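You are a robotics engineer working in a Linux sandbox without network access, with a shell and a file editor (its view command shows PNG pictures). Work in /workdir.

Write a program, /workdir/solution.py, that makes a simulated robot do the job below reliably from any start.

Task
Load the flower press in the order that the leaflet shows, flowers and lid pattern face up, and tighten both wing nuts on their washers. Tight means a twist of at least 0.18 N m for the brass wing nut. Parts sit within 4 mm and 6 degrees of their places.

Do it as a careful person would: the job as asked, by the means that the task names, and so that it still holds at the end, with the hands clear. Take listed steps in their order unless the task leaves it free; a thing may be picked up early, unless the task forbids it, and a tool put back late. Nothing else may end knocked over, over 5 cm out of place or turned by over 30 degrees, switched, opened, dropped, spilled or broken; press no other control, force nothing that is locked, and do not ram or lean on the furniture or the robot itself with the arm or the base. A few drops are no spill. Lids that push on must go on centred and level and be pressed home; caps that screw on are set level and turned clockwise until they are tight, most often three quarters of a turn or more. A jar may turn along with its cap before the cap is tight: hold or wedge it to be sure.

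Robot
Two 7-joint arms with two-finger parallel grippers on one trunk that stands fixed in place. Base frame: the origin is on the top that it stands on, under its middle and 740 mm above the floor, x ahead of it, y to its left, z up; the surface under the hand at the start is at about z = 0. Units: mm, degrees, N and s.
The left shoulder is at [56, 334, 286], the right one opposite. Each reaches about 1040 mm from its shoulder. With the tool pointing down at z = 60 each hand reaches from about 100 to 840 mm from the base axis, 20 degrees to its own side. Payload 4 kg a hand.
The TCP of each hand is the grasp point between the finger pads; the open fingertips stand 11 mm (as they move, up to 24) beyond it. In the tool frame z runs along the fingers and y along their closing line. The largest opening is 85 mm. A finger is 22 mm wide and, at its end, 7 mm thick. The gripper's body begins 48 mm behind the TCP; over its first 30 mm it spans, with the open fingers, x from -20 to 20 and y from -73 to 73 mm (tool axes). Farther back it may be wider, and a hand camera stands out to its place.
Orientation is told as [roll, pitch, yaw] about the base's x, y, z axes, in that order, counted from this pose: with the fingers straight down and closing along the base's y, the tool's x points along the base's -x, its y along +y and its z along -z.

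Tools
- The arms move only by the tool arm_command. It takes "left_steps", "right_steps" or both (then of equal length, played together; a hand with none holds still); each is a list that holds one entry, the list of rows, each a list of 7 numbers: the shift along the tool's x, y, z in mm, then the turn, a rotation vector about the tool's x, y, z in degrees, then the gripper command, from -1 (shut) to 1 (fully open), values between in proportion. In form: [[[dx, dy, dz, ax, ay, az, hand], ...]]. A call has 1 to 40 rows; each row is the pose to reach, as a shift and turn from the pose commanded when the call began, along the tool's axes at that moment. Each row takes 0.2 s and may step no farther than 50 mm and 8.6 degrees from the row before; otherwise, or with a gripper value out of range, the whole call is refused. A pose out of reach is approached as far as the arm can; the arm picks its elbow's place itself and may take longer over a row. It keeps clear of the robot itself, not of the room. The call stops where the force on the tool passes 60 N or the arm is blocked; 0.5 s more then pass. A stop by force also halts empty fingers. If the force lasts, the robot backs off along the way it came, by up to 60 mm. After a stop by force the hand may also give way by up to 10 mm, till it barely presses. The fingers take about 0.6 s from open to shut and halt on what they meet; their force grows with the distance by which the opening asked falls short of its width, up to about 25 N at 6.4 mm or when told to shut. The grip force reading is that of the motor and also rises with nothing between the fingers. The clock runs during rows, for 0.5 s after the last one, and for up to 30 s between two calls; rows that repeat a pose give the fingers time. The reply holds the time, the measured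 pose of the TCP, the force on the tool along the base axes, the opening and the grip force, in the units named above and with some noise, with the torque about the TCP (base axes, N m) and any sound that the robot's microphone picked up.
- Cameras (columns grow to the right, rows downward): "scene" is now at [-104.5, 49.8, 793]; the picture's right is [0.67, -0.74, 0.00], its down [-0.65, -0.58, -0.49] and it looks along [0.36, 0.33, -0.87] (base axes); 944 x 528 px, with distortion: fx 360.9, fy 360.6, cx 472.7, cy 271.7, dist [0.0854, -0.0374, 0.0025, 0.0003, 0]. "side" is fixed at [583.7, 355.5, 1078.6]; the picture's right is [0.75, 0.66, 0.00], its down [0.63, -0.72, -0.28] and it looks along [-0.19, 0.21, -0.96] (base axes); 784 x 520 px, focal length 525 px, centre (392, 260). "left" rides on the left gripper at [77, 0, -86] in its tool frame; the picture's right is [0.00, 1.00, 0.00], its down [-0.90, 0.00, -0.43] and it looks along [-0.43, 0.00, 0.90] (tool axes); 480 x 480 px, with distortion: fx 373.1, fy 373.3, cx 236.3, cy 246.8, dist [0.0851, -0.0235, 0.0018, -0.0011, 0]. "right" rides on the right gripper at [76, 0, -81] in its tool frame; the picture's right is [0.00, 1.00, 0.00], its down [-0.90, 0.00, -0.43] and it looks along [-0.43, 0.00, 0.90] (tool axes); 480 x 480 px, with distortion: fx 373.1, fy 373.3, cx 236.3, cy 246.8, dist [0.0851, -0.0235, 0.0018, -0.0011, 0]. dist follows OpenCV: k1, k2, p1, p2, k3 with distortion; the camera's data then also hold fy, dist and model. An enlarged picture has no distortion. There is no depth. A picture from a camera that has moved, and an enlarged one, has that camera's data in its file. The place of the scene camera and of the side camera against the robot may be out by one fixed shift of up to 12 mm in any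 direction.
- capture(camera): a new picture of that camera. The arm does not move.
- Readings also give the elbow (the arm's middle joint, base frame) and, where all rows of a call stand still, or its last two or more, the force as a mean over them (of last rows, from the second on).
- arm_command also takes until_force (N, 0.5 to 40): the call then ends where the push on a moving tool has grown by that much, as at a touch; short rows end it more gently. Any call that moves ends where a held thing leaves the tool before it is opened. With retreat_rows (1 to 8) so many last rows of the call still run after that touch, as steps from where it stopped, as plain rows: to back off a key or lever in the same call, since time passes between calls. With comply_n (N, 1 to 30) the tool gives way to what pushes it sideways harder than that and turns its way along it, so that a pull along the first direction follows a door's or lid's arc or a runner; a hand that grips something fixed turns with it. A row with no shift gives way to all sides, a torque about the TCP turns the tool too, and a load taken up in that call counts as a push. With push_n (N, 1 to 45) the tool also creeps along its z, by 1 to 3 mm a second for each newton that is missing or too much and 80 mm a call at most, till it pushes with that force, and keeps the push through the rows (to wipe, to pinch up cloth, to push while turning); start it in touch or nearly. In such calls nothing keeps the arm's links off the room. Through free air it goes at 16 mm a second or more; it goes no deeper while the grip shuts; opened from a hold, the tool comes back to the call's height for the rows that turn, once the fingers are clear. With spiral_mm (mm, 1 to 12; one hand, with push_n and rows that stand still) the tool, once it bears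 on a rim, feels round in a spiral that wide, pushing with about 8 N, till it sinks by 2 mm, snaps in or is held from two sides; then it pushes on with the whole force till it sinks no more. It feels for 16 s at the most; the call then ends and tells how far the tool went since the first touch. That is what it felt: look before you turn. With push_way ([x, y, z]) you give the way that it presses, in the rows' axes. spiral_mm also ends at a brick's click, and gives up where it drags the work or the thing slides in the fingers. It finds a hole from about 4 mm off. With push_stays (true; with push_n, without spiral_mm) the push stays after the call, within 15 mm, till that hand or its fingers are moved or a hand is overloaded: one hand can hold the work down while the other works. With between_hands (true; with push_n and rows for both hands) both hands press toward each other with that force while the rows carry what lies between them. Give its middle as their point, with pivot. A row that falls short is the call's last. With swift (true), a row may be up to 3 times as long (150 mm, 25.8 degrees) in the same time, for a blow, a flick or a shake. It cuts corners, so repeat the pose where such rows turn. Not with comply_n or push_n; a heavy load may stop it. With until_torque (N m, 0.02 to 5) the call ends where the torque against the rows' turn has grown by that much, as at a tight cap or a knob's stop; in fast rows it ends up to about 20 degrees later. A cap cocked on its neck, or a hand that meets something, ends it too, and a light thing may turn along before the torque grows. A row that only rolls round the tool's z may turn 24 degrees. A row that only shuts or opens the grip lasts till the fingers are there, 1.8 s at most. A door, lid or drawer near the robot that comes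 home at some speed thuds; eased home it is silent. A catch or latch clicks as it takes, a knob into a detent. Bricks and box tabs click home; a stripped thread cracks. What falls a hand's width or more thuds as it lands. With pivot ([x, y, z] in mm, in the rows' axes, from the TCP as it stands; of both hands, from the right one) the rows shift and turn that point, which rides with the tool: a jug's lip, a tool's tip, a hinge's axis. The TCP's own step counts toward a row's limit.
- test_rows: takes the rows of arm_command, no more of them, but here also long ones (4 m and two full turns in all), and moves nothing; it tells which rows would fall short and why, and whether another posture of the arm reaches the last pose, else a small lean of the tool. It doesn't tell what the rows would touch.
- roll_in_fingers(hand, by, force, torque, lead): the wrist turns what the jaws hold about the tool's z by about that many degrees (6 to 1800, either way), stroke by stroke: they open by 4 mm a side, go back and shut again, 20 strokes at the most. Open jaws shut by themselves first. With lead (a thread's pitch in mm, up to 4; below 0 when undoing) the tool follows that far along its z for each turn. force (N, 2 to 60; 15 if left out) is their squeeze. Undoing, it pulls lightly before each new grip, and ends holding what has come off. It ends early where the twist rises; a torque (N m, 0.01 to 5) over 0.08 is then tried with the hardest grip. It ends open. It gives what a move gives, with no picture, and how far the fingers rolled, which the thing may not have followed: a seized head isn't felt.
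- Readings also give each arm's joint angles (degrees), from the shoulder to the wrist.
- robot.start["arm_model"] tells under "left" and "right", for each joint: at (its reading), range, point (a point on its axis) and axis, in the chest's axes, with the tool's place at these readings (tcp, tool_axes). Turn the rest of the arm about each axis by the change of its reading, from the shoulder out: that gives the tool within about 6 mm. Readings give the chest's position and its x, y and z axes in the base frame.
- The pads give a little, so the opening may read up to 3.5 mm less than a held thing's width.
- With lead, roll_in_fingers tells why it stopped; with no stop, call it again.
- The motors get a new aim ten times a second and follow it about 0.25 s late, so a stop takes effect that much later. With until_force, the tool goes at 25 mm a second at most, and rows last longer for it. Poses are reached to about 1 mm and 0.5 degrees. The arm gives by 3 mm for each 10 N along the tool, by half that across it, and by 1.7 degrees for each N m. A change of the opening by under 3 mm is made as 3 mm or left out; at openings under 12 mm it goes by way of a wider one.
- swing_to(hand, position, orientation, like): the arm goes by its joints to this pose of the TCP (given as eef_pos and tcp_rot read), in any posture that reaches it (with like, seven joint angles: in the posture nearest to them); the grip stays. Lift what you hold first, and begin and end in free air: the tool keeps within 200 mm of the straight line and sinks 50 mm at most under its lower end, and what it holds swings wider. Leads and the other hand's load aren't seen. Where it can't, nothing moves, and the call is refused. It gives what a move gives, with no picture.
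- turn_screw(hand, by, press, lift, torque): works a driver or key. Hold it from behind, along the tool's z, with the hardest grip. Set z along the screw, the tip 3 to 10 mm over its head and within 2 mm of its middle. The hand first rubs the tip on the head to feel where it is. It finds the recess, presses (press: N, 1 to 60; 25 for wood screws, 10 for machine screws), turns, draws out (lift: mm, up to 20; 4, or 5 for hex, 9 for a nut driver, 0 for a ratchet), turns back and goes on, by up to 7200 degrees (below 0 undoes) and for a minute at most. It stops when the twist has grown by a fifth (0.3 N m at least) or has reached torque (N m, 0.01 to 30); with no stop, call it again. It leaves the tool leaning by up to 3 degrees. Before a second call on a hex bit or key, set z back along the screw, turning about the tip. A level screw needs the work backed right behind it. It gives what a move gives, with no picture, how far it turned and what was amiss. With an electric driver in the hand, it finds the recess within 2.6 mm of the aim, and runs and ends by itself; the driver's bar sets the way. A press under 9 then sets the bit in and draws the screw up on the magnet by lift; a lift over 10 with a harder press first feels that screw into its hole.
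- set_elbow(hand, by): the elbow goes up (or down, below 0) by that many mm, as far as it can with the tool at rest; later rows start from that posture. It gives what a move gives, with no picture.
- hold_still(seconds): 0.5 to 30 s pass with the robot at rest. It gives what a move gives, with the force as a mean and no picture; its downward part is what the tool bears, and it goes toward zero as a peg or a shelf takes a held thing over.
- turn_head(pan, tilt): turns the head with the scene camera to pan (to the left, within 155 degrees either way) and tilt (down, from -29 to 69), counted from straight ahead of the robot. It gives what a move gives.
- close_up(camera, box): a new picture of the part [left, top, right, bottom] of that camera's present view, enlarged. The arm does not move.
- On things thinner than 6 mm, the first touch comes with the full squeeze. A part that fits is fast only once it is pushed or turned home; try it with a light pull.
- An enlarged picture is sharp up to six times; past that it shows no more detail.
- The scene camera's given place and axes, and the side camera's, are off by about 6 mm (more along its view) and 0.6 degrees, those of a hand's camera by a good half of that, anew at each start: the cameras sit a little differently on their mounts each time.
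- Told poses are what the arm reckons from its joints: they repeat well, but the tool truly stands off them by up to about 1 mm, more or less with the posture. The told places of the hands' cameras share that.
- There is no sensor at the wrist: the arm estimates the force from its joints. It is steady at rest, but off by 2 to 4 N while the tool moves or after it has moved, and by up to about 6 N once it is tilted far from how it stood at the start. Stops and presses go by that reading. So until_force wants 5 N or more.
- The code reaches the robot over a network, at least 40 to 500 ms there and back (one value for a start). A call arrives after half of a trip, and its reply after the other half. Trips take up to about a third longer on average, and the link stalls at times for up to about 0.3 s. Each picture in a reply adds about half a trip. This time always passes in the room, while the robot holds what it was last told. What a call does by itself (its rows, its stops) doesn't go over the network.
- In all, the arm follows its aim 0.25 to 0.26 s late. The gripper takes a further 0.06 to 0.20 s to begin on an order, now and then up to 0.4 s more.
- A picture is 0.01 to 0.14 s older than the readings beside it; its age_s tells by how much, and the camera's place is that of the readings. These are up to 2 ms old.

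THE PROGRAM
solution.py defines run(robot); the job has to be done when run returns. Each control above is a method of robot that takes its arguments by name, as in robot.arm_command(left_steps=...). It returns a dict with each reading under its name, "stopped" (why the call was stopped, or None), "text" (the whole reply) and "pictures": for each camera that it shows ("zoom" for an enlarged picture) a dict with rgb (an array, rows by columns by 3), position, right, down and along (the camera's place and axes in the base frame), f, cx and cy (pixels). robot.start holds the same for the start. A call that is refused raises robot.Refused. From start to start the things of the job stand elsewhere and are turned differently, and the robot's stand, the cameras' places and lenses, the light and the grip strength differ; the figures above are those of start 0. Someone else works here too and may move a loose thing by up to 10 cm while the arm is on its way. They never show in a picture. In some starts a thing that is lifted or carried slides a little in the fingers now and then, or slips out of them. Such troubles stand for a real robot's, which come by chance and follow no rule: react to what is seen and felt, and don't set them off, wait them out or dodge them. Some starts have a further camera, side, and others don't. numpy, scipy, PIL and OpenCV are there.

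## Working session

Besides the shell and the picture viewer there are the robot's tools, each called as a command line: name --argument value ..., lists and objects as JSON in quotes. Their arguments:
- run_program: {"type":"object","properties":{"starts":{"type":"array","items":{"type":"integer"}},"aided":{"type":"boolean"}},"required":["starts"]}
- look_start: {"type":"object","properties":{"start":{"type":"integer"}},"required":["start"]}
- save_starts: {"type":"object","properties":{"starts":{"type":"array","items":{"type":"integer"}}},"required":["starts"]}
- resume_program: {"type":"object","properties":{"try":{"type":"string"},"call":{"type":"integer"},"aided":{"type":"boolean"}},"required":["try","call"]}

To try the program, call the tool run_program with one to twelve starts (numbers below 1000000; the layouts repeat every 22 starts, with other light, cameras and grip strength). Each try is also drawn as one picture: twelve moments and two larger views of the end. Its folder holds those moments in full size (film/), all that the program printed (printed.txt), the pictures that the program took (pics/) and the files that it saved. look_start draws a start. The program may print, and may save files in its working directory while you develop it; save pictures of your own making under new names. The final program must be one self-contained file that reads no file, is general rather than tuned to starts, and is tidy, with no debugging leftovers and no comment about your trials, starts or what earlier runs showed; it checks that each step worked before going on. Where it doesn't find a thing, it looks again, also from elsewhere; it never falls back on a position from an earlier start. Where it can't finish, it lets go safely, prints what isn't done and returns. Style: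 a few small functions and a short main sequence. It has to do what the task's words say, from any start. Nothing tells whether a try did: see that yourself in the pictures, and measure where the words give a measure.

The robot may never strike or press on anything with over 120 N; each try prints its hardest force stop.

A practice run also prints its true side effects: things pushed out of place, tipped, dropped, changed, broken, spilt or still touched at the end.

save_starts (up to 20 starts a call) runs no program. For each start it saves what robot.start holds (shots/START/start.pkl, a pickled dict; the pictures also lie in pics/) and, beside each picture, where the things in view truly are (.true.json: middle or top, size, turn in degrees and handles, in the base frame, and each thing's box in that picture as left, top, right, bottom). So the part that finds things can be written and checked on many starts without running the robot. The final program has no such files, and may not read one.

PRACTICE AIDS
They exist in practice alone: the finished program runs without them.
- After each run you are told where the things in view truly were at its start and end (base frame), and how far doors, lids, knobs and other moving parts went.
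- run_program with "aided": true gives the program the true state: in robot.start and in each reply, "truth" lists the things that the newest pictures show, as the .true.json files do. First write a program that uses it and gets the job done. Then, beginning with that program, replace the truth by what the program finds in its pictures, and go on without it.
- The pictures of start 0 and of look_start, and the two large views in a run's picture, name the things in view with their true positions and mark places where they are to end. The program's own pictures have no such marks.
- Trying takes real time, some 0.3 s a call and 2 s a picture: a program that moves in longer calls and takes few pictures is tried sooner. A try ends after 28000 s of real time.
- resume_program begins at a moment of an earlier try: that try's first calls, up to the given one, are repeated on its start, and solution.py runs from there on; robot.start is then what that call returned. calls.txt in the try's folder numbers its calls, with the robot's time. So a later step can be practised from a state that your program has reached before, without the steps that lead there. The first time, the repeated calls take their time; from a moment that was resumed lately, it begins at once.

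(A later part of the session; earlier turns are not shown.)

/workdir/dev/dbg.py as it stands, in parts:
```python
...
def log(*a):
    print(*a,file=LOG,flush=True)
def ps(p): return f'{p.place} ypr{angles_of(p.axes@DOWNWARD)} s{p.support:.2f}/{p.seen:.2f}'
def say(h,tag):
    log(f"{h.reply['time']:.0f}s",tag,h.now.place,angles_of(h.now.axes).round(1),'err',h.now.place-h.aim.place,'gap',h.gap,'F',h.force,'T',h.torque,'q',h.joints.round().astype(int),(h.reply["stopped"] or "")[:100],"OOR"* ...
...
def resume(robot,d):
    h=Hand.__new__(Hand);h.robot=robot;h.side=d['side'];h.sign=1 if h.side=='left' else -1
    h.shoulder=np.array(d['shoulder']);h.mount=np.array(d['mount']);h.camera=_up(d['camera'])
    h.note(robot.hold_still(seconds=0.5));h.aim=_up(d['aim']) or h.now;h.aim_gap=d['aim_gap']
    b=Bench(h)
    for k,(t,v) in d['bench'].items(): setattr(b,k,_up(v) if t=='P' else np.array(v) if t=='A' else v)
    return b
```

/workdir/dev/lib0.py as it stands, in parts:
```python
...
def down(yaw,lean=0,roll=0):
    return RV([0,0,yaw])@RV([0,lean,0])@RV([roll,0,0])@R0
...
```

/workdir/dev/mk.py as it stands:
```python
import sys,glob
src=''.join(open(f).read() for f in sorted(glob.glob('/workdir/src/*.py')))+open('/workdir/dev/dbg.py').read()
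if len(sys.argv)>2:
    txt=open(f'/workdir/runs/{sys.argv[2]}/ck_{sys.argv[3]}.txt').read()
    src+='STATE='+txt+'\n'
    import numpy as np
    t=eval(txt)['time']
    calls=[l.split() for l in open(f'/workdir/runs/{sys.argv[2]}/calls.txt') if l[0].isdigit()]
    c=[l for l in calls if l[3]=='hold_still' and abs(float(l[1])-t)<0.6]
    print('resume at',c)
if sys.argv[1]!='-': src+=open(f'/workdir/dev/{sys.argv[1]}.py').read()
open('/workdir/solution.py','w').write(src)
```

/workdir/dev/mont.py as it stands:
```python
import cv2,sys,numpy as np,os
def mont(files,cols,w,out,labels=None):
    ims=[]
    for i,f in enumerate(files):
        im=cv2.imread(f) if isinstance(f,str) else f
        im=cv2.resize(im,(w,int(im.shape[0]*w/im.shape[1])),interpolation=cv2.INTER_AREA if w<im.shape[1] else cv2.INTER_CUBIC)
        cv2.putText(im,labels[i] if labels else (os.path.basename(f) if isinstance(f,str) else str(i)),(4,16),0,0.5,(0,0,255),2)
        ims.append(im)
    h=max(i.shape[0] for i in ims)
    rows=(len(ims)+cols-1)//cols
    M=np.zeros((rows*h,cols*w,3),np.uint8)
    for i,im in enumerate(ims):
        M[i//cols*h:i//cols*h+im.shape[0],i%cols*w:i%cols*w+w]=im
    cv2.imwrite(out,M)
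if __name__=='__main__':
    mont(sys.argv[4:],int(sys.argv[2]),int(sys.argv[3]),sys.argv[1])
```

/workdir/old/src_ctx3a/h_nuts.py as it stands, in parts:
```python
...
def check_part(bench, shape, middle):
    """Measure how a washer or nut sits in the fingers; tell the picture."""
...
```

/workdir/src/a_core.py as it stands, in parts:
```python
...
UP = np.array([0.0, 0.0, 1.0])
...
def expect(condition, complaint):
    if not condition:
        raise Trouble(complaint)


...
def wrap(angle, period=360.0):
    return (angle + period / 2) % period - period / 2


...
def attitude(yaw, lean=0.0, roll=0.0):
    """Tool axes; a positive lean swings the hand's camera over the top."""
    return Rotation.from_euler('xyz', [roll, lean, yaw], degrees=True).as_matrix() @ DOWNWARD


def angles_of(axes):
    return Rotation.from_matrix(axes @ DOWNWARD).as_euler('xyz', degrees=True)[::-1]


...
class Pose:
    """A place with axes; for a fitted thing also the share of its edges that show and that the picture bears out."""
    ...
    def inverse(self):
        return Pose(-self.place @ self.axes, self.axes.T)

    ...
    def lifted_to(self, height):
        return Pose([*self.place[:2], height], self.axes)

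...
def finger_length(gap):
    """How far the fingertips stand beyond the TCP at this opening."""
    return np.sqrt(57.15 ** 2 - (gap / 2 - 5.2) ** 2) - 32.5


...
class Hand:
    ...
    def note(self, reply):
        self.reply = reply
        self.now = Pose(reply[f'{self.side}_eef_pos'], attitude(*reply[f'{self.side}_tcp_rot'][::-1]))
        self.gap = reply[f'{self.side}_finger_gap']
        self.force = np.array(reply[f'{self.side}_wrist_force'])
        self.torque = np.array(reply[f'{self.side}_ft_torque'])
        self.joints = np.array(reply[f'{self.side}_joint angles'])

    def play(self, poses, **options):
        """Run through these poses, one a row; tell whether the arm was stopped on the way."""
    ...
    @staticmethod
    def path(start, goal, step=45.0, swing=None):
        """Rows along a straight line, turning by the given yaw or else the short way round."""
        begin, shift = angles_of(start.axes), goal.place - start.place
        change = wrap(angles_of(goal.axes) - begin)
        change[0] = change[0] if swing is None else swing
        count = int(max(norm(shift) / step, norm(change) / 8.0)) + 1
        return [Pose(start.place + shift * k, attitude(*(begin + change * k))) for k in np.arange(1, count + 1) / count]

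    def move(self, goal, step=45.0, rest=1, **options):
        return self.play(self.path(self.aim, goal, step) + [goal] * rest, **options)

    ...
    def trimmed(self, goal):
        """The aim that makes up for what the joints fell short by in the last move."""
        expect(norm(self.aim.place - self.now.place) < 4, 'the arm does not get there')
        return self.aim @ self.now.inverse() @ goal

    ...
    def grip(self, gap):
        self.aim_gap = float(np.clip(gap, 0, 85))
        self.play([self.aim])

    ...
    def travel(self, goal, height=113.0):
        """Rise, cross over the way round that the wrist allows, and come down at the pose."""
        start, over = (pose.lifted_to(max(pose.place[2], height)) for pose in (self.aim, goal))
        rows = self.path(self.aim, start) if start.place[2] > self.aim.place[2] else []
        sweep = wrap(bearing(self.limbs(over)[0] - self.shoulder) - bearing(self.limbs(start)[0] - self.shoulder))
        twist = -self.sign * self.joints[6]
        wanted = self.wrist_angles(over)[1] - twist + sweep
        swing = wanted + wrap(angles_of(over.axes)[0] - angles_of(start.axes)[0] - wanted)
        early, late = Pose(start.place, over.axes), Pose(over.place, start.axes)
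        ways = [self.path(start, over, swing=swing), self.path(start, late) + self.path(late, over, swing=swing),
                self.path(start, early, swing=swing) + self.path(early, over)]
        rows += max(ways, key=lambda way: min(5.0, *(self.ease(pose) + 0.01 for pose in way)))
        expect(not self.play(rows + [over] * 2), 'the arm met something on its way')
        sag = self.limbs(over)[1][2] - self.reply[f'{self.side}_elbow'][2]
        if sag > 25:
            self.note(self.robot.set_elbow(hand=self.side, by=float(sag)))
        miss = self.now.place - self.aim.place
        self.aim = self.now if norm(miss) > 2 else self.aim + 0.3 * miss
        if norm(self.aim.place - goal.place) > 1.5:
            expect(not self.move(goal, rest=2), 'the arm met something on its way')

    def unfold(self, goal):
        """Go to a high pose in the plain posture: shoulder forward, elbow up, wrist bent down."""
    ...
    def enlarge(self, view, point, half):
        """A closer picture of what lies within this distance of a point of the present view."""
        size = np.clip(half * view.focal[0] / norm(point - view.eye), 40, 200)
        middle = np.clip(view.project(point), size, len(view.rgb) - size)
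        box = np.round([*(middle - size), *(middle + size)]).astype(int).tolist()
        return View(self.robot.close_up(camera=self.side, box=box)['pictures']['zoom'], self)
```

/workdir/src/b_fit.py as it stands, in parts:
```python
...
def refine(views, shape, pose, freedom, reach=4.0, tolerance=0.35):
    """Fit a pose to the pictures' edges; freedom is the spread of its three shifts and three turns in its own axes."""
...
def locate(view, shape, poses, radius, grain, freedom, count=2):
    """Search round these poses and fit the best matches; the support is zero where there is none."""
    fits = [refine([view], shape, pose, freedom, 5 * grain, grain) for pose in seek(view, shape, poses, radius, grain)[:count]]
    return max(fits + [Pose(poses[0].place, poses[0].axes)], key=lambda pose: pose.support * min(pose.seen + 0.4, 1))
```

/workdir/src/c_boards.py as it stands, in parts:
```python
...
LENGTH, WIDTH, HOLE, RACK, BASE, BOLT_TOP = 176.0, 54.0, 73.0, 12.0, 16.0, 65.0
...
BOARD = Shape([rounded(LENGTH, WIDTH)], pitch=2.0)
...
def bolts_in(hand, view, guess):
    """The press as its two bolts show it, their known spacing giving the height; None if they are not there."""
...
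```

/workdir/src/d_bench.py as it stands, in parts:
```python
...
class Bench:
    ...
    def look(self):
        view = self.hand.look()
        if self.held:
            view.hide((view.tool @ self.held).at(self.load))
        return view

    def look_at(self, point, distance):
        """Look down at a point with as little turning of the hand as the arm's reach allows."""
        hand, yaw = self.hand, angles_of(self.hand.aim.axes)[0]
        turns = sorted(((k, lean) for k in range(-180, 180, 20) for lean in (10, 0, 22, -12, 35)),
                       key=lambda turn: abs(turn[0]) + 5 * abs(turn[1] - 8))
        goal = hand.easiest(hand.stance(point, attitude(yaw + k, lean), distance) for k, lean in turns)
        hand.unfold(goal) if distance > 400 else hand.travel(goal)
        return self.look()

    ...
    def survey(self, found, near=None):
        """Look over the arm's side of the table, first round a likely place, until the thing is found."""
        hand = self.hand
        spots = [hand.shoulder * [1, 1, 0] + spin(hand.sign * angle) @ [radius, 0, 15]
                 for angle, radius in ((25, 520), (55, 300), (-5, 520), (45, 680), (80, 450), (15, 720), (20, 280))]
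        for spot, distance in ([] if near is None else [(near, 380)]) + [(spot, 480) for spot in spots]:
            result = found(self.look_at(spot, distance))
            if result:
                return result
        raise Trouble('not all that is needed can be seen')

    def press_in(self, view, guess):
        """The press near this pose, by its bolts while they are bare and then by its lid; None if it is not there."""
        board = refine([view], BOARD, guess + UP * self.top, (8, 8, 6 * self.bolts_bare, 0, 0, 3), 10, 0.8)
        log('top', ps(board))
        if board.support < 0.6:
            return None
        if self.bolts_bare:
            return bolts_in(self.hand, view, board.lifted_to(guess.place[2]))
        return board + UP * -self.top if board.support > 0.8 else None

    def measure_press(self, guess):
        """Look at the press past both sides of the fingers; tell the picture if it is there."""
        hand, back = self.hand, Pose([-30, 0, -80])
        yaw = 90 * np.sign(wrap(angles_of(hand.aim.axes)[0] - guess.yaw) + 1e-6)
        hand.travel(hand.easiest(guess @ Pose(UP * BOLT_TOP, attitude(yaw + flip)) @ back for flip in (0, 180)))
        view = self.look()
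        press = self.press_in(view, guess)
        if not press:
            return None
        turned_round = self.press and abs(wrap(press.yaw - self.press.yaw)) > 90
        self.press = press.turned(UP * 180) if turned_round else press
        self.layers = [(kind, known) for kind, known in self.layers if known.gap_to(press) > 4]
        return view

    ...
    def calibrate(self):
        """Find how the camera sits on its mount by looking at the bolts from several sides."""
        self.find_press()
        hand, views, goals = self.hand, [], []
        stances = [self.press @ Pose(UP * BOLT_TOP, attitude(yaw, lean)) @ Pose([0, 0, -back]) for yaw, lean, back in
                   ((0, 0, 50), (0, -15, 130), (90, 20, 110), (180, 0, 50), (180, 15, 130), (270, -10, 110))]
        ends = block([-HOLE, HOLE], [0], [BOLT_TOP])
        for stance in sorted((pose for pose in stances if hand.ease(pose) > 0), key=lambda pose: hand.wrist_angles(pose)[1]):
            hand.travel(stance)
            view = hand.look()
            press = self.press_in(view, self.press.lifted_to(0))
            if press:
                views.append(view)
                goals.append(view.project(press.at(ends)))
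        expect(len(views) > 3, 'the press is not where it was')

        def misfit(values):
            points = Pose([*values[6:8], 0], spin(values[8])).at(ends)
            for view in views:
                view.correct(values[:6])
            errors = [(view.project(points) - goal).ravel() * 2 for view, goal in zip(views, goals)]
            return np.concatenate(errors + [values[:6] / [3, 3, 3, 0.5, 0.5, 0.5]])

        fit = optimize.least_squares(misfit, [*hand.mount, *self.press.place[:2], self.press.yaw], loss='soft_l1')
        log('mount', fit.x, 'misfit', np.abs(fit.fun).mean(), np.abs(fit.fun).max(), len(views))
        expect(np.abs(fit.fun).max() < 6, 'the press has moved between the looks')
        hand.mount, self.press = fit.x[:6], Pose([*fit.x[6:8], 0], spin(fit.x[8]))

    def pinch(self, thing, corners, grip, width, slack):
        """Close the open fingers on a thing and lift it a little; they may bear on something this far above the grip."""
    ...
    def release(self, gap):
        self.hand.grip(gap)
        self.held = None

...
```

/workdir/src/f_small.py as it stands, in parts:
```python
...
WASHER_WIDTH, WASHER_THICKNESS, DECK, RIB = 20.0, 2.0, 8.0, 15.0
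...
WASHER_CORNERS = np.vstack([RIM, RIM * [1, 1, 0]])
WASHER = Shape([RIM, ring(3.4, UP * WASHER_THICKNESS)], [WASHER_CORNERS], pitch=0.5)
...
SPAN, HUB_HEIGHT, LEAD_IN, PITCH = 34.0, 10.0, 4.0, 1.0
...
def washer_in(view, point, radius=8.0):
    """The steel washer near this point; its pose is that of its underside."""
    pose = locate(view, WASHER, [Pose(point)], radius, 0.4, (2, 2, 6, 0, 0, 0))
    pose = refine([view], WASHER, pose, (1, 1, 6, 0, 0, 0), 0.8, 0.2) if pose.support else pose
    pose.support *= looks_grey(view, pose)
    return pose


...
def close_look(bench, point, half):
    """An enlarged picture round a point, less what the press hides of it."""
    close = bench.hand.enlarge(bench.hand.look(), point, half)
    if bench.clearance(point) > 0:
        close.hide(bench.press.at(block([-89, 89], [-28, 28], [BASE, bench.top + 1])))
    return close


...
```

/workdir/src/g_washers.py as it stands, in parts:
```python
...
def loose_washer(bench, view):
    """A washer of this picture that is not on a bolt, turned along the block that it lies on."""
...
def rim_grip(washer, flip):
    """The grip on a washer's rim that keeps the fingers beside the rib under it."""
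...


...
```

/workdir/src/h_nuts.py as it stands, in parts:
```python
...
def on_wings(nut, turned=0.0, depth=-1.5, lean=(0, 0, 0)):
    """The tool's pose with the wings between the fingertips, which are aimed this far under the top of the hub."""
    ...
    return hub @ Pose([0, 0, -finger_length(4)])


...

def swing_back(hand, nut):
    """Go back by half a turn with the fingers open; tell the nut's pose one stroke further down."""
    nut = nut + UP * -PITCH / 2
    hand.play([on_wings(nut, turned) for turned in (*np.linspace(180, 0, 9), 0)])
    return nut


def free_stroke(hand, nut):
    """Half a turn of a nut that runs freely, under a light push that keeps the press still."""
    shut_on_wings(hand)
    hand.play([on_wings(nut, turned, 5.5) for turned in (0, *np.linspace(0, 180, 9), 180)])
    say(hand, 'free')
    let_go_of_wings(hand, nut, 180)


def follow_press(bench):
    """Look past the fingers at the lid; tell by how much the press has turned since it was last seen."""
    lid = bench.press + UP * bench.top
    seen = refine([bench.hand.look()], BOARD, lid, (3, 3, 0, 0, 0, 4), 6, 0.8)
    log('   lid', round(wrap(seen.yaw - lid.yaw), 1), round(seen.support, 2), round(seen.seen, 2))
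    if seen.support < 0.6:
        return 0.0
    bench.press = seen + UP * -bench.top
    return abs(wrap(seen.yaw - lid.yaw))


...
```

```bash
cd /workdir; cp -r src old/src_ctx4a; cat > dev/ed.py <<'E'
def sub(f,a,b):
    s=open('/workdir/src/'+f).read(); assert s.count(a)==1,(f,a[:60],s.count(a)); open('/workdir/src/'+f,'w').write(s.replace(a,b))
def between(f,a,b,new):
    "replace from the start of a up to (not including) b"
    s=open('/workdir/src/'+f).read(); assert s.count(a)==1,(f,a,s.count(a)); i=s.index(a); j=s.index(b,i+len(a)) if b else len(s)
    open('/workdir/src/'+f,'w').write(s[:i]+new+s[j:])
E
python - <<'E'
exec(open('dev/ed.py').read())
between('a_core.py','    def path(start, goal, step=45.0, swing=None):','    def move(','''    def path(start, goal, step=45.0, swing=None, arch=1):
        """Rows along a line, turning by the given yaw or else the short way round; an arch puts off the change of height."""
        begin, shift = angles_of(start.axes), goal.place - start.place
        change = wrap(angles_of(goal.axes) - begin)
        change[0] = change[0] if swing is None else swing
        count = int(max(norm(shift * [1, 1, arch]) / step, norm(change) / 8.0)) + 1
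        return [Pose(start.place + shift * [k, k, k ** arch], attitude(*(begin + change * k))) for k in np.arange(1, count + 1) / count]

''')
sub('a_core.py','''        ways = [self.path(start, over, swing=swing), self.path(start, late) + self.path(late, over, swing=swing),
                self.path(start, early, swing=swing) + self.path(early, over)]
''','''        arches = (3, 2, 1) if start.place[2] > over.place[2] + 100 else (1,)
        ways = [self.path(start, over, swing=swing, arch=arch) for arch in arches]
        ways += [self.path(start, late, arch=arches[0]) + self.path(late, over, swing=swing),
                 self.path(start, early, swing=swing) + self.path(early, over, arch=arches[0])]
''')
sub('a_core.py','''        expect(not self.play(rows + [over] * 2), 'the arm met something on its way')''','''        expect(not self.play(rows + [over] * 2), 'the arm was stopped or lost its load on the way')''')
sub('a_core.py','''rest=2), 'the arm met something on its way')''','''rest=2), 'the arm was stopped or lost its load on the way')''')
sub('d_bench.py','''        hand.unfold(goal) if distance > 400 else hand.travel(goal)
''','''        hand.unfold(goal)
''')
sub('d_bench.py','[(near, 380)]','[(near, 420)]')
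between('d_bench.py','        board = refine([view], BOARD, guess + UP * self.top','    def measure_press','''        board = Pose(UP)
        for shift in ((0, 0, 0), (0, 12, 0), (0, -12, 0), (14, 0, 0), (-14, 0, 0)):
            if board.support < 0.88:
                fit = refine([view], BOARD, guess @ Pose(shift + UP * self.top), (8, 8, 6 * self.bolts_bare, 0, 0, 3), 10, 0.8)
                board = max(board, fit, key=lambda pose: pose.support)
        log('top', ps(board))
        if board.support < 0.6:
            return None
        if self.bolts_bare:
            return bolts_in(self.hand, view, board.lifted_to(board.place[2] - BASE if self.top == BASE else 0))
        return board + UP * -self.top if board.support > 0.8 else None

''')
sub('d_bench.py','press = self.press_in(view, self.press.lifted_to(0))','press = self.press_in(view, self.press)')
sub('h_nuts.py','    if seen.support < 0.6:\n        return 0.0','    if seen.support < 0.9:\n        return 0.0')
between('h_nuts.py','def swing_back(hand, nut):','def free_stroke','''def swing_back(hand, nut):
    """Go back by half a turn with the fingers open; tell the nut's pose one stroke further down."""
    nut, turned = nut + UP * -PITCH / 2, wrap(nut.yaw - angles_of(hand.aim.axes)[0] - 90) + 90
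    hand.play([on_wings(nut, angle) for angle in (*np.linspace(turned, 0, 9), 0)])
    return nut


''')
E
cat > dev/x5.py <<'E'
def run(robot):
    bench=resume(robot,STATE);hand=bench.hand
    hand.grip(32)
    washer = bench.survey(lambda view: loose_washer(bench, view), bench.press.place)
    hand.travel(rim_grip(washer, 0) @ Pose([0, 0, -50]))
    seen = washer_in(close_look(bench, washer.place, 22), washer.place, 10)
    washer = Pose(seen.place, washer.axes)
    bench.pinch(washer, WASHER_CORNERS, rim_grip(washer, 0), WASHER_WIDTH, 2.8)
    spot=np.array([490.,490,0]);axes=hand.aim.axes
    at=lambda p,z:Pose([*p[:2],z+finger_length(20)],axes)
    hand.travel(at(spot,1));bench.release(32)
    for depth in (0,-2,-4,-7,-11,-2,-4,-7,-1,0):
        hand.travel(at(spot,50))
        w=washer_in(hand.enlarge(hand.look(),spot,26),spot,14);spot=w.place*[1,1,0]
        log('w',depth,ps(w))
        hand.move(at(spot,22));hand.move(hand.trimmed(at(spot,depth)),step=4,rest=2)
        say(hand,'at');hand.grip(0);say(hand,'shut')
        hand.move(hand.aim.lifted_to(45),step=7);say(hand,'up')
        if hand.gap>2:
            bench.held=at(spot,0).inverse()@Pose(spot);bench.load=WASHER_CORNERS
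            try: check_part(bench,WASHER)
            except Trouble as t: log(t)
            hand.play([hand.aim+np.array([x,0,0]) for x in (40,0,-40,0,40,0,0)]);say(hand,'shaken')
            hand.move(at(spot,0.5),step=6)
        bench.release(32)
    hand.move(hand.aim+UP*100)
E
python dev/mk.py x5 027_start6 left6
```

```text
resume at [['260', '367.1', 's', 'hold_still']]
```

resume_program --try "027_start6" --call 260

```text
start 6: the program ran to its end; ended at 521 s after 112 calls; force stops 1, the hardest at 60 N; side effects: none; picture: runs/028_start6/film.png
truly, at the start (base frame, mm): flower press base middle [407.0, 576.0, 33.0], turned 26.0 degrees; corrugated card layer middle [655.0, 653.0, 14.0], turned 178.0 degrees; blue daisy blotter middle [197.0, 476.0, 14.0], turned -176.0 degrees; corrugated card layer middle [191.0, 559.0, 14.0], turned -176.0 degrees; cream fern blotter middle [652.0, 571.0, 14.0], turned 178.0 degrees; corrugated card layer middle [649.0, 488.0, 14.0], turned 178.0 degrees; pink viola blotter middle [185.0, 642.0, 14.0], turned -176.0 degrees; corrugated card layer middle [203.0, 393.0, 14.0], turned -176.0 degrees; wooden press lid middle [646.0, 405.0, 17.0], turned 178.0 degrees; steel washer middle [442.0, 373.0, 16.0], turned -178.0 degrees; steel washer middle [392.0, 372.0, 16.0], turned -178.0 degrees; brass wing nut middle [346.0, 681.0, 6.0], turned 143.0 degrees; brass wing nut middle [408.0, 471.0, 6.0], turned -153.0 degrees; flower press leaflet middle [355.0, 213.0, 133.0], turned -177.0 degrees; white tray middle [580.0, -35.0, 12.0], turned 0.0 degrees; pressing block middle [290.0, -200.0, 18.0], turned 20.0 degrees
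truly, at the end (base frame, mm): flower press base middle [406.0, 575.0, 33.0], turned 26.0 degrees; corrugated card layer middle [406.0, 575.0, 25.0], turned 26.0 degrees; blue daisy blotter middle [407.0, 576.0, 21.0], turned -154.0 degrees; corrugated card layer middle [406.0, 575.0, 33.0], turned -154.0 degrees; cream fern blotter middle [406.0, 575.0, 29.0], turned -154.0 degrees; corrugated card layer middle [407.0, 575.0, 18.0], turned -155.0 degrees; pink viola blotter middle [406.0, 575.0, 36.0], turned -154.0 degrees; corrugated card layer middle [405.0, 574.0, 40.0], turned -155.0 degrees; wooden press lid middle [407.0, 575.0, 47.0], turned -154.0 degrees; steel washer middle [442.0, 373.0, 16.0], turned -178.0 degrees; steel washer middle [498.0, 489.0, 1.0], turned -180.0 degrees; brass wing nut middle [346.0, 681.0, 6.0], turned 143.0 degrees; brass wing nut middle [408.0, 471.0, 6.0], turned -153.0 degrees; hardware block middle [417.0, 372.0, 8.0], turned -178.0 degrees; ribbed drying rack middle [651.0, 529.0, 6.0], turned 178.0 degrees; flower press leaflet middle [355.0, 213.0, 133.0], turned -177.0 degrees
truly, parts that move: pink mailer left inner wall turns from 90 (shut) to 0 (open) degrees: 0 at the start, 0 to 0 on the way, 0 at the end; pink mailer left wall top turns from 90 (shut) to 0 (open) degrees: 0 at the start, 0 to 0 on the way, 0 at the end
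```

```bash
cd /workdir; grep -v '^washer\|^deck' runs/028_start6/log.txt | sed 's/ T \[.*q \[[^]]*\]//; s/\] \[[^]]*\] err/] err/; s/ypr\[0. 0. 0.\]//' | cut -c1-125 | grep -v ' up \|shaken'; grep 'shaken' runs/028_start6/log.txt | sed 's/.*gap//; s/ F.*//' | tr '\n' ' '
```

```text
390s at grip [391.9 372.   35.3] err [-0.49  0.75 -0.58] gap 32.0 F [-0.4  0.1  0.5]  
391s gripped [392.  371.9  35.5] err [-0.39  0.65 -0.38] gap 20.2 F [-0.3  0.   0.8]  
w 0 [489.66 489.5    0.43]  s0.95/1.00
405s at [490.  489.3  24.6] err [-0.15  0.19 -0.1 ] gap 31.7 F [-1.2 -0.2  0.8]  
406s shut [490.6 489.5  26.1] err [0.45 0.39 1.4 ] gap 0.0 F [-1.6  0.5  3. ]  
w -2 [489.97 489.55   0.33]  s0.96/1.00
417s at [490.3 489.9  23.5] err [0.17 0.71 1.2 ] gap 32.0 F [0.1 0.8 3.8]  
422s shut [490.2 489.7  26. ] err [0.07 0.51 3.7 ] gap 0.0 F [-2.1 -0.2 10.1]  
w -4 [491.19 489.34   0.34]  s0.95/1.00
433s at [491.  489.6  23.6] err [0.22 0.62 3.01] gap 32.4 F [-2.6  0.3  8.1]  
434s shut [491.5 489.8  26.3] err [0. 0. 0.] gap 0.0 F [-0.1  1.   1.1] stopped in row 1 (left hand): the force on the tool p
w -7 [491.47 489.39   0.27]  s0.96/1.00
444s at [491.2 489.   23.3] err [ 0.   -0.13  6.1 ] gap 32.4 F [-3.  -1.3 13.5]  
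446s shut [493.4 489.9  26.1] err [2.2  0.77 8.9 ] gap 0.0 F [-1.3 -0.2 17.6]  
w -11 [490.39 489.25   0.31]  s0.95/1.00
457s at [491.2 489.2  23.4] err [ 0.72 -0.15  9.6 ] gap 32.8 F [-4.5 -2.7 21.3]  
459s shut [493.1 490.4  26. ] err [ 2.62  1.05 12.2 ] gap 0.0 F [-4.2 -1.2 24.2]  
w -2 [493.25 489.03   0.27]  s0.95/1.00
469s at [493.6 489.5  23.4] err [0.36 0.03 0.41] gap 32.0 F [ 0.  -0.3  2.2]  
470s shut [494.6 489.8  26. ] err [1.36 0.33 3.01] gap 0.0 F [ 0.7 -0.2  6. ]  
w -4 [493.35 488.88   0.16]  s0.97/1.00
480s at [494.  489.4  23.6] err [ 0.55 -0.26  3.3 ] gap 32.0 F [-1.7 -0.8  6.5]  
482s shut [495.5 489.6  26. ] err [ 2.05 -0.06  5.7 ] gap 0.0 F [-1.   0.3 11.2]  
w -7 [494.16 489.14   0.42]  s0.96/1.00
492s at [494.5 489.3  23.4] err [0.69 0.27 6.01] gap 32.4 F [-2.3  0.  12.7]  
494s shut [495.2 489.7  26. ] err [0. 0. 0.] gap 0.0 F [0.  0.2 2.2] stopped in row 1 (left hand): the held thing left the to
w -1 [496.8  489.28   0.52]  s0.96/1.00
504s at [497.2 488.8  24.4] err [ 0.46 -0.32  0.3 ] gap 32.0 F [-0.2  0.8 -0.1]  
506s shut [496.8 489.6  26.1] err [0.06 0.48 2.  ] gap 0.0 F [-0.7  0.5  4.3]  
w 0 [497.5  489.43   0.34]  s0.95/1.00
516s at [497.4 489.1  23.8] err [-0.02 -0.3  -0.5 ] gap 32.0 F [-0.6  0.2 -0.4]  
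517s shut [498.1 489.6  26.1] err [0.68 0.2  1.8 ] gap 0.0 F [-1.1  0.4  3.9]  
```

```bash
cd /workdir; python - <<'E'
s=open('dev/x5.py').read()
s=s.replace("for depth in (0,-2,-4,-7,-11,-2,-4,-7,-1,0):","y0=angles_of(axes)[0]\n    for depth,seq,lean in ((-1,(22,19),0),(-2,(22,19),0),(-2,(24,21,18),0),(-2,(23,20,17),0),(-2,(15,),0),(-2,(22,19),30),(-2,(0,),30),(-2,(22,19,16,12,0),0),(-1,(21.5,18.5),10),(-3,(22,19),0)):\n        axes=attitude(y0,lean)\n        at=lambda p,z:Pose([*p[:2],z],axes)@Pose([(11 if lean else 0),0,-finger_length(20)])")
s=s.replace("say(hand,'at');hand.grip(0);say(hand,'shut')","say(hand,'at')\n        for g in seq: hand.grip(g);say(hand,f'shut{g}')")
s=s.replace("log('w',depth,ps(w))","log('w',depth,seq,lean)")
s=s.replace("hand.move(hand.aim.lifted_to(45),step=7)","hand.move(hand.aim+UP*20,step=7)")
s=s.replace("if hand.gap>2:","if hand.gap>min(seq)+0.7:")
open('dev/x5.py','w').write(s)
E
python dev/mk.py x5 027_start6 left6
```

```text
resume at [['260', '367.1', 's', 'hold_still']]
```

resume_program --try "027_start6" --call 260

```text
start 6: the program ran to its end; ended at 550 s after 129 calls; force stops 0; side effects: none; picture: runs/029_start6/film.png
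truly, at the start (base frame, mm): flower press base middle [407.0, 576.0, 33.0], turned 26.0 degrees; corrugated card layer middle [655.0, 653.0, 14.0], turned 178.0 degrees; blue daisy blotter middle [197.0, 476.0, 14.0], turned -176.0 degrees; corrugated card layer middle [191.0, 559.0, 14.0], turned -176.0 degrees; cream fern blotter middle [652.0, 571.0, 14.0], turned 178.0 degrees; corrugated card layer middle [649.0, 488.0, 14.0], turned 178.0 degrees; pink viola blotter middle [185.0, 642.0, 14.0], turned -176.0 degrees; corrugated card layer middle [203.0, 393.0, 14.0], turned -176.0 degrees; wooden press lid middle [646.0, 405.0, 17.0], turned 178.0 degrees; steel washer middle [442.0, 373.0, 16.0], turned -178.0 degrees; steel washer middle [392.0, 372.0, 16.0], turned -178.0 degrees; brass wing nut middle [346.0, 681.0, 6.0], turned 143.0 degrees; brass wing nut middle [408.0, 471.0, 6.0], turned -153.0 degrees; flower press leaflet middle [355.0, 213.0, 133.0], turned -177.0 degrees; white tray middle [580.0, -35.0, 12.0], turned 0.0 degrees; pressing block middle [290.0, -200.0, 18.0], turned 20.0 degrees
truly, at the end (base frame, mm): flower press base middle [406.0, 575.0, 33.0], turned 26.0 degrees; corrugated card layer middle [406.0, 575.0, 25.0], turned 26.0 degrees; blue daisy blotter middle [407.0, 576.0, 21.0], turned -154.0 degrees; corrugated card layer middle [406.0, 575.0, 33.0], turned -154.0 degrees; cream fern blotter middle [406.0, 575.0, 29.0], turned -154.0 degrees; corrugated card layer middle [407.0, 575.0, 18.0], turned -155.0 degrees; pink viola blotter middle [406.0, 575.0, 36.0], turned -154.0 degrees; corrugated card layer middle [405.0, 574.0, 40.0], turned -155.0 degrees; wooden press lid middle [407.0, 575.0, 47.0], turned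 -154.0 degrees; steel washer middle [442.0, 373.0, 16.0], turned -178.0 degrees; steel washer middle [497.0, 470.0, 1.0], turned 162.0 degrees; brass wing nut middle [346.0, 681.0, 6.0], turned 143.0 degrees; brass wing nut middle [408.0, 471.0, 6.0], turned -153.0 degrees; hardware block middle [417.0, 372.0, 8.0], turned -178.0 degrees; ribbed drying rack middle [651.0, 529.0, 6.0], turned 178.0 degrees; flower press leaflet middle [355.0, 213.0, 133.0], turned -177.0 degrees
```

```bash
cd /workdir; grep -v '^washer\|^deck' runs/029_start6/log.txt | sed 's/ T \[.*q \[[^]]*\]//; s/\] \[[^]]*\] err[^]]*\]/]/; s/ypr\[0. 0. 0.\]//; s/^[0-9]*s //; s/\[[0-9. ]* \([0-9]*\.[0-9 ]*\)\] gap/z\1 gap/; s/F \[.* \([-0-9]*\.[0-9 ]*\)\]/F\1/' | cut -c1-70 | tr -s ' ' | tr '\n' '|' | sed 's/|w /\nw /g'
```

```text
at grip z35.9 gap 32.0 F1.1 |gripped z36.1 gap 20.2 F1.5 
w -1 (22, 19) 0|at z23.4 gap 31.7 F0.8 |shut22 z24.2 gap 21.6 F2.2 |shut19 z26.1 gap 16.9 F6.5 |up z43.5 gap 19.4 F-0.7 
w -2 (22, 19) 0|at z23.6 gap 31.7 F4.4 |shut22 z24.3 gap 20.2 F5.7 |shut19 z24.7 gap 19.1 F6.5 |up z42.3 gap 18.7 F0.2 
w -2 (24, 21, 18) 0|at z23.8 gap 32.0 F4.1 |shut24 z24.3 gap 24.1 F5. |shut21 z24.6 gap 18.7 F6.2 |shut18 z26.3 gap 18.0 F7. |up z42.8 gap 18.0 F-0.7 
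w -2 (23, 20, 17) 0|at z23.5 gap 32.0 F2.8 |shut23 z24.2 gap 23.0 F3.2 |shut20 z25.4 gap 18.4 F6.5 |shut17 z26.4 gap 13.3 F6.7 |up z42.9 gap 16.9 F-0.8 
w -2 (15,) 0|at z23.4 gap 31.7 F4.3 |shut15 z26.2 gap 15.1 F10.4 |up z42.1 gap 14.8 F-0.5 
w -2 (22, 19) 30|at z25.7 gap 32.0 F2.5 |shut22 z26.5 gap 22.0 F3.4 |shut19 z26.6 gap 19.1 F4.5 |up z44. gap 20.2 F-1.5 |held [ 0.15 -2.95 -17.67] ypr[-0.21 -0.14 2.56] 0.99 0.8 20.2 0 15|shaken z44.3 gap 20.2 F-2.4 
w -2 (0,) 30|at z25.8 gap 32.0 F0.4 |shut0 z26.3 gap 0.0 F2.9 |up z44.2 gap 0.0 F-2.4 
w -2 (22, 19, 16, 12, 0) 0|at z23.6 gap 32.0 F3.5 |shut22 z24.1 gap 22.0 F5.4 |shut19 z24.2 gap 19.4 F5.4 |shut16 z26.3 gap 14.0 F9.4 |shut12 z26.4 gap 8.6 F9.7 |shut0 z26. gap 0.0 F9.9 |up z39.3 gap 0.0 F1.5 stopped in row 3 (left hand): the held thing lef
w -1 (21.5, 18.5) 10|at z25.3 gap 32.0 F0.3 |shut21.5 z25.8 gap 22.0 F1.2 |shut18.5 z25.8 gap 19.1 F1.2 stopped in row 1 (left hand): the held th|up z45.7 gap 19.1 F-0.5 
w -3 (22, 19) 0|at z23.6 gap 32.0 F4.5 |shut22 z24.3 gap 22.0 F6.6 |shut19 z25.9 gap 16.9 F9.4 |up z41.5 gap 19.1 F0.3 |
```

```bash
cd /workdir; ls runs/029_start6/pics | grep zoom.png | tr '\n' ' '; python - <<'E'
import sys,glob;sys.path.insert(0,'dev')
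from mont import mont
import cv2
f=sorted(glob.glob('runs/029_start6/pics/*zoom.png'))
g=sorted(glob.glob('runs/027_start6/pics/*zoom.png'))
import json
print([x.split('/')[-1] for x in g if 275<int(x.split('/')[-1][:3])<300])
sel=[x for x in g if 275<int(x.split('/')[-1][:3])<300][:5]
mont([cv2.imread(x) for x in [f[8]]+sel],3,420,'view/a.png')
E
```

```text
305_zoom.png 306_zoom.png 307_zoom.png 310_zoom.png 315_zoom.png 326_zoom.png 337_zoom.png 348_zoom.png 359_zoom.png 371_zoom.png 380_zoom.png 388_zoom.png 395_zoom.png 405_zoom.png 418_zoom.png 429_zoom.png ['280_zoom.png', '281_zoom.png', '291_zoom.png', '296_zoom.png', '297_zoom.png']
```

View /workdir/view/a.png

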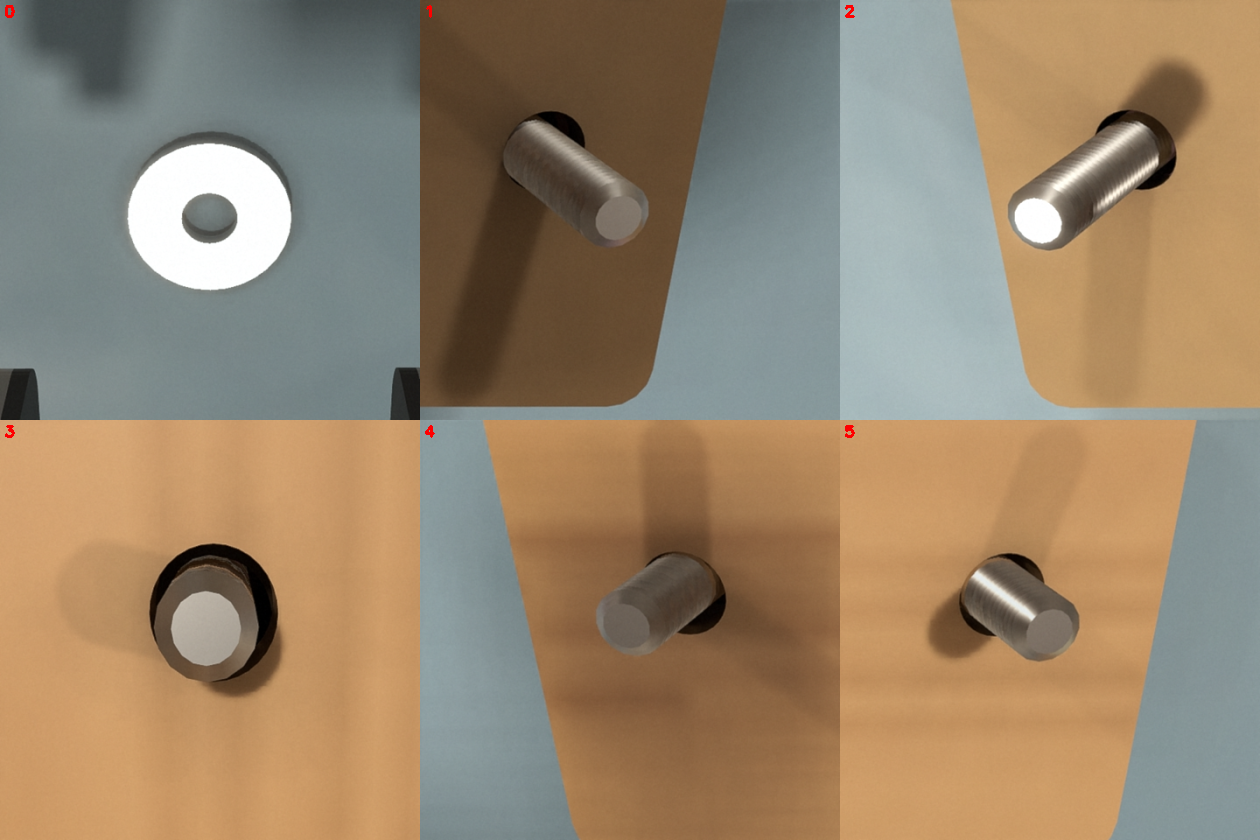

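```bash
cd /workdir; python - <<'E'
import sys,glob;sys.path.insert(0,'dev')
from mont import mont
import cv2
g=sorted(glob.glob('runs/027_start6/pics/*zoom.png'))
print([x.split('/')[-1][:3] for x in g if 300<int(x.split('/')[-1][:3])<345])
sel=[x for x in g if 300<int(x.split('/')[-1][:3])<345]
best=[x for x in sel if (cv2.imread(x).mean(2)<45).mean()>0.2]
print(best)
mont([cv2.imread(best[0]),cv2.imread('runs/029_start6/pics/380_zoom.png')],2,560,'view/a.png')
E
```

```text
['302', '303', '304', '305', '308', '313', '319', '322', '323', '326', '327', '334', '338', '339', '340']
['runs/027_start6/pics/319_zoom.png', 'runs/027_start6/pics/334_zoom.png']
```

View /workdir/view/a.png

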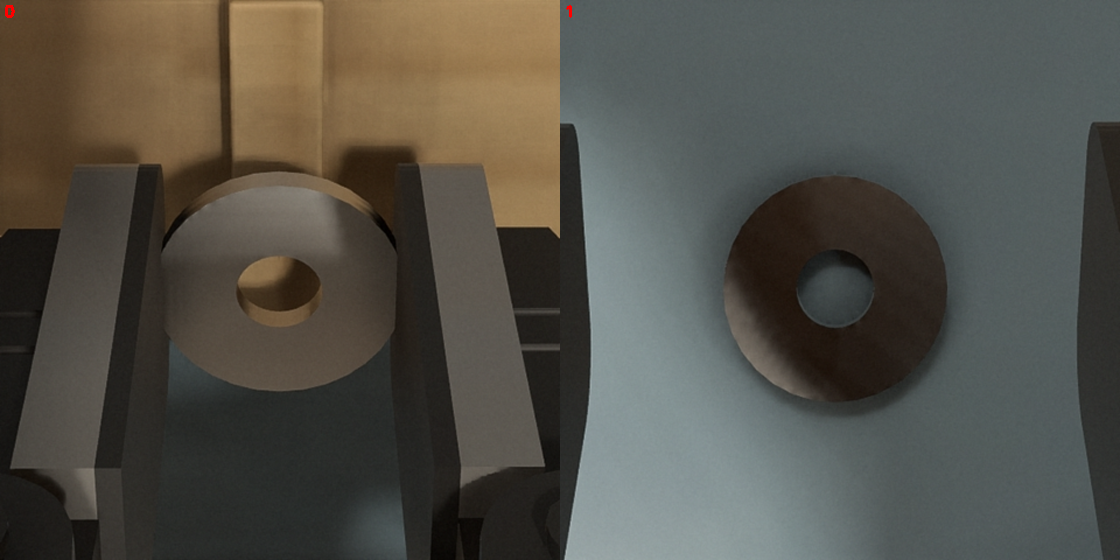

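```bash
cd /workdir; cat > dev/x5.py <<'E'
def run(robot):
    bench=resume(robot,STATE);hand=bench.hand
    hand.grip(32)
    washer = bench.survey(lambda view: loose_washer(bench, view), bench.press.place)
    hand.travel(rim_grip(washer, 0) @ Pose([0, 0, -50]))
    seen = washer_in(close_look(bench, washer.place, 22), washer.place, 10)
    washer = Pose(seen.place, washer.axes)
    bench.pinch(washer, WASHER_CORNERS, rim_grip(washer, 0), WASHER_WIDTH, 2.8)
    spot=np.array([530.,470,0]);axes=hand.aim.axes
    hand.travel(Pose([*spot[:2],25.5],axes));bench.release(32)
    for depth,seq,lean,dx in ((-2,'r3',0,0),(-2,'r8',0,0),(-2,(22,19,16),45,0),(-2,(22,19,16),58,0),(-2,(22,19,16),58,1),(-4,(15,),58,0.5),(-2,'r4',45,0),(-4,(22,19,16),20,-1.5),(-6,(22,19,16),3,6)):
        axes=attitude(90,lean)
        at=lambda p,z:Pose([p[0],p[1]+dx,z],axes)@Pose([(11 if lean>5 else 0),0,-finger_length(20)])
        hand.travel(at(spot,0)@Pose([0,0,-50]))
        w=locate(hand.enlarge(hand.look(),spot,30),WASHER,[Pose(spot)],20,0.4,(2,2,0,0,0,0));spot=w.place*[1,1,0]
        log('w',depth,seq,lean,dx,round(w.support,2))
        if w.support<0.6: break
        hand.move(at(spot,20));hand.move(hand.trimmed(at(spot,depth)),step=4,rest=2)
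        S=lambda t:log(t,f"z{hand.now.place[2]:.1f} g{hand.gap} G{hand.reply['left_gripper_force']} F{hand.force[2]}")
        S('at')
        if seq[0]=='r':
            hand.grip(24)
            hand.note(robot.roll_in_fingers(hand='left',by=-10,force=float(seq[1:]),lead=-1));log(hand.reply['text'][:400].replace('\n',' ').split('time')[0]);S('rolled')
            hand.aim=hand.now;hand.aim_gap=hand.gap-1.0
        else:
            for g in seq: hand.grip(g);S(f'shut{g}')
        hand.move(hand.aim+UP*20,step=7);S('up')
        v=hand.enlarge(hand.look(),spot+UP*10,30)
        w=locate(v,WASHER,[Pose(spot)],4,0.4,(2,2,0,0,0,0));log('on table',round(w.support,2))
        hand.move(hand.aim+UP*-17,step=6)
        bench.release(32)
    hand.move(hand.aim+UP*100)
E
python dev/mk.py x5 027_start6 left6
```

```text
resume at [['260', '367.1', 's', 'hold_still']]
```

resume_program --try "027_start6" --call 260

```text
start 6: the program crashed; ended at 410 s after 30 calls; force stops 0; side effects: press washer is still touched; picture: runs/030_start6/film.png
truly, at the start (base frame, mm): flower press base middle [407.0, 576.0, 33.0], turned 26.0 degrees; corrugated card layer middle [655.0, 653.0, 14.0], turned 178.0 degrees; blue daisy blotter middle [197.0, 476.0, 14.0], turned -176.0 degrees; corrugated card layer middle [191.0, 559.0, 14.0], turned -176.0 degrees; cream fern blotter middle [652.0, 571.0, 14.0], turned 178.0 degrees; corrugated card layer middle [649.0, 488.0, 14.0], turned 178.0 degrees; pink viola blotter middle [185.0, 642.0, 14.0], turned -176.0 degrees; corrugated card layer middle [203.0, 393.0, 14.0], turned -176.0 degrees; wooden press lid middle [646.0, 405.0, 17.0], turned 178.0 degrees; steel washer middle [442.0, 373.0,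 16.0], turned -178.0 degrees; steel washer middle [392.0, 372.0, 16.0], turned -178.0 degrees; brass wing nut middle [346.0, 681.0, 6.0], turned 143.0 degrees; brass wing nut middle [408.0, 471.0, 6.0], turned -153.0 degrees; flower press leaflet middle [355.0, 213.0, 133.0], turned -177.0 degrees; white tray middle [580.0, -35.0, 12.0], turned 0.0 degrees; pressing block middle [290.0, -200.0, 18.0], turned 20.0 degrees
truly, at the end (base frame, mm): flower press base middle [406.0, 575.0, 33.0], turned 26.0 degrees; corrugated card layer middle [406.0, 575.0, 25.0], turned 26.0 degrees; blue daisy blotter middle [407.0, 576.0, 21.0], turned -154.0 degrees; corrugated card layer middle [406.0, 575.0, 33.0], turned -154.0 degrees; cream fern blotter middle [406.0, 575.0, 29.0], turned -154.0 degrees; corrugated card layer middle [407.0, 575.0, 18.0], turned -155.0 degrees; pink viola blotter middle [406.0, 575.0, 36.0], turned -154.0 degrees; corrugated card layer middle [405.0, 574.0, 40.0], turned -155.0 degrees; wooden press lid middle [407.0, 575.0, 47.0], turned -154.0 degrees; steel washer middle [442.0, 373.0, 16.0], turned -178.0 degrees; steel washer middle [532.0, 470.0, 1.0], turned -178.0 degrees; brass wing nut middle [346.0, 681.0, 6.0], turned 143.0 degrees; brass wing nut middle [408.0, 471.0, 6.0], turned -153.0 degrees; ribbed drying rack middle [651.0, 529.0, 6.0], turned 178.0 degrees; hardware block middle [417.0, 372.0, 8.0], turned -178.0 degrees; flower press leaflet middle [355.0, 213.0, 133.0], turned -177.0 degrees
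Traceback (most recent call last):
  File "solution.py", line 1337, in run
    hand.move(hand.aim+UP*20,step=7);S('up')
    ~~~~~~~~~^^^^^^^^^^^^^^^^^^^^^^^
  File "solution.py", line 215, in move
    return self.play(self.path(self.aim, goal, step) + [goal] * rest, **options)
           ~~~~~~~~~^^^^^^^^^^^^^^^^^^^^^^^^^^^^^^^^^^^^^^^^^^^^^^^^^^^^^^^^^^^^
  File "solution.py", line 199, in play
    self.note(self.robot.arm_command(**{f'{self.side}_steps': [rows]}, **options))
              ~~~~~~~~~~~~~~~~~~~~~~^^^^^^^^^^^^^^^^^^^^^^^^^^^^^^^^^^^^^^^^^^^^^
Refused: -1.0235294117647058 is not a number from -1 to 1
```

```bash
cd /workdir; grep -v '^washer\|^deck\|grip ' runs/030_start6/log.txt | cut -c1-300 | tr -s ' ' | tr '\n' '|' | sed 's/|w /\nw /g' | tail -n +2
```

```text
w -2 r3 0 0 0.87|at z23.5 g31.7 G0.1 F2.1||rolled z26.0 g0.0 G29.6 F-0.1|
```

```bash
cd /workdir; sed -i "s/hand.aim_gap=hand.gap-1.0/hand.aim_gap=max(hand.gap-1.0,0)/; s/(-2,'r3',0,0),(-2,'r8',0,0),//" dev/x5.py; python dev/mk.py x5 027_start6 left6
```

```text
resume at [['260', '367.1', 's', 'hold_still']]
```

resume_program --try "027_start6" --call 260

```text
start 6: the program ran to its end; ended at 489 s after 93 calls; force stops 0; side effects: none; picture: runs/031_start6/film.png
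truly, at the start (base frame, mm): flower press base middle [407.0, 576.0, 33.0], turned 26.0 degrees; corrugated card layer middle [655.0, 653.0, 14.0], turned 178.0 degrees; blue daisy blotter middle [197.0, 476.0, 14.0], turned -176.0 degrees; corrugated card layer middle [191.0, 559.0, 14.0], turned -176.0 degrees; cream fern blotter middle [652.0, 571.0, 14.0], turned 178.0 degrees; corrugated card layer middle [649.0, 488.0, 14.0], turned 178.0 degrees; pink viola blotter middle [185.0, 642.0, 14.0], turned -176.0 degrees; corrugated card layer middle [203.0, 393.0, 14.0], turned -176.0 degrees; wooden press lid middle [646.0, 405.0, 17.0], turned 178.0 degrees; steel washer middle [442.0, 373.0, 16.0], turned -178.0 degrees; steel washer middle [392.0, 372.0, 16.0], turned -178.0 degrees; brass wing nut middle [346.0, 681.0, 6.0], turned 143.0 degrees; brass wing nut middle [408.0, 471.0, 6.0], turned -153.0 degrees; flower press leaflet middle [355.0, 213.0, 133.0], turned -177.0 degrees; white tray middle [580.0, -35.0, 12.0], turned 0.0 degrees; pressing block middle [290.0, -200.0, 18.0], turned 20.0 degrees
truly, at the end (base frame, mm): flower press base middle [406.0, 575.0, 33.0], turned 26.0 degrees; corrugated card layer middle [406.0, 575.0, 25.0], turned 26.0 degrees; blue daisy blotter middle [407.0, 576.0, 21.0], turned -154.0 degrees; corrugated card layer middle [406.0, 575.0, 33.0], turned -154.0 degrees; cream fern blotter middle [406.0, 575.0, 29.0], turned -154.0 degrees; corrugated card layer middle [407.0, 575.0, 18.0], turned -155.0 degrees; pink viola blotter middle [406.0, 575.0, 36.0], turned -154.0 degrees; corrugated card layer middle [405.0, 574.0, 40.0], turned -155.0 degrees; wooden press lid middle [407.0, 575.0, 47.0], turned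 -154.0 degrees; steel washer middle [442.0, 373.0, 16.0], turned -178.0 degrees; steel washer middle [538.0, 425.0, 1.0], turned 159.0 degrees; brass wing nut middle [346.0, 681.0, 6.0], turned 143.0 degrees; brass wing nut middle [408.0, 471.0, 6.0], turned -153.0 degrees; ribbed drying rack middle [651.0, 529.0, 6.0], turned 178.0 degrees; hardware block middle [417.0, 372.0, 8.0], turned -178.0 degrees; flower press leaflet middle [355.0, 213.0, 133.0], turned -177.0 degrees
```

```bash
cd /workdir; grep -v '^washer\|^deck\|grip ' runs/031_start6/log.txt | cut -c1-300 | tr -s ' ' | tr '\n' '|' | sed 's/|w /\nw /g' | tail -n +2
```

```text
w -2 (22, 19, 16) 45 0 1.0|at z24.5 g31.7 G0.1 F0.9|shut22 z25.0 g21.6 G0.0 F1.7|shut19 z24.9 g20.2 G0.1 F1.9|shut16 z24.9 g16.6 G1.4 F1.5|up z43.2 g15.8 G0.1 F-3.0|on table 1.0
w -2 (22, 19, 16) 58 0 0.92|at z21.7 g32.0 G0.1 F2.2|shut22 z22.0 g22.0 G0.1 F2.3|shut19 z22.0 g16.9 G5.2 F2.2|shut16 z22.3 g15.8 G1.6 F1.6|up z40.1 g15.8 G1.5 F-3.4|on table 0.0
w -2 (22, 19, 16) 58 1 0.93|at z21.8 g32.0 G0.1 F-0.2|shut22 z22.1 g21.6 G0.1 F0.5|shut19 z22.0 g17.3 G1.4 F1.7|shut16 z22.3 g16.6 G0.8 F-1.8|up z42.5 g16.6 G0.5 F-3.8|on table 0.35
w -4 (15,) 58 0.5 0.93|at z21.5 g32.8 G1.5 F5.6|shut15 z22.1 g13.0 G0.0 F5.8|up z38.0 g15.5 G0.0 F-3.2|on table 0.34
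w -2 r4 45 0 0.93|at z24.3 g31.7 G0.1 F1.0||rolled z24.7 g0.0 G29.8 F-2.3|up z45.1 g0.0 G29.7 F-3.4|on table 0.0
w -4 (22, 19, 16) 20 -1.5 0.13|
```

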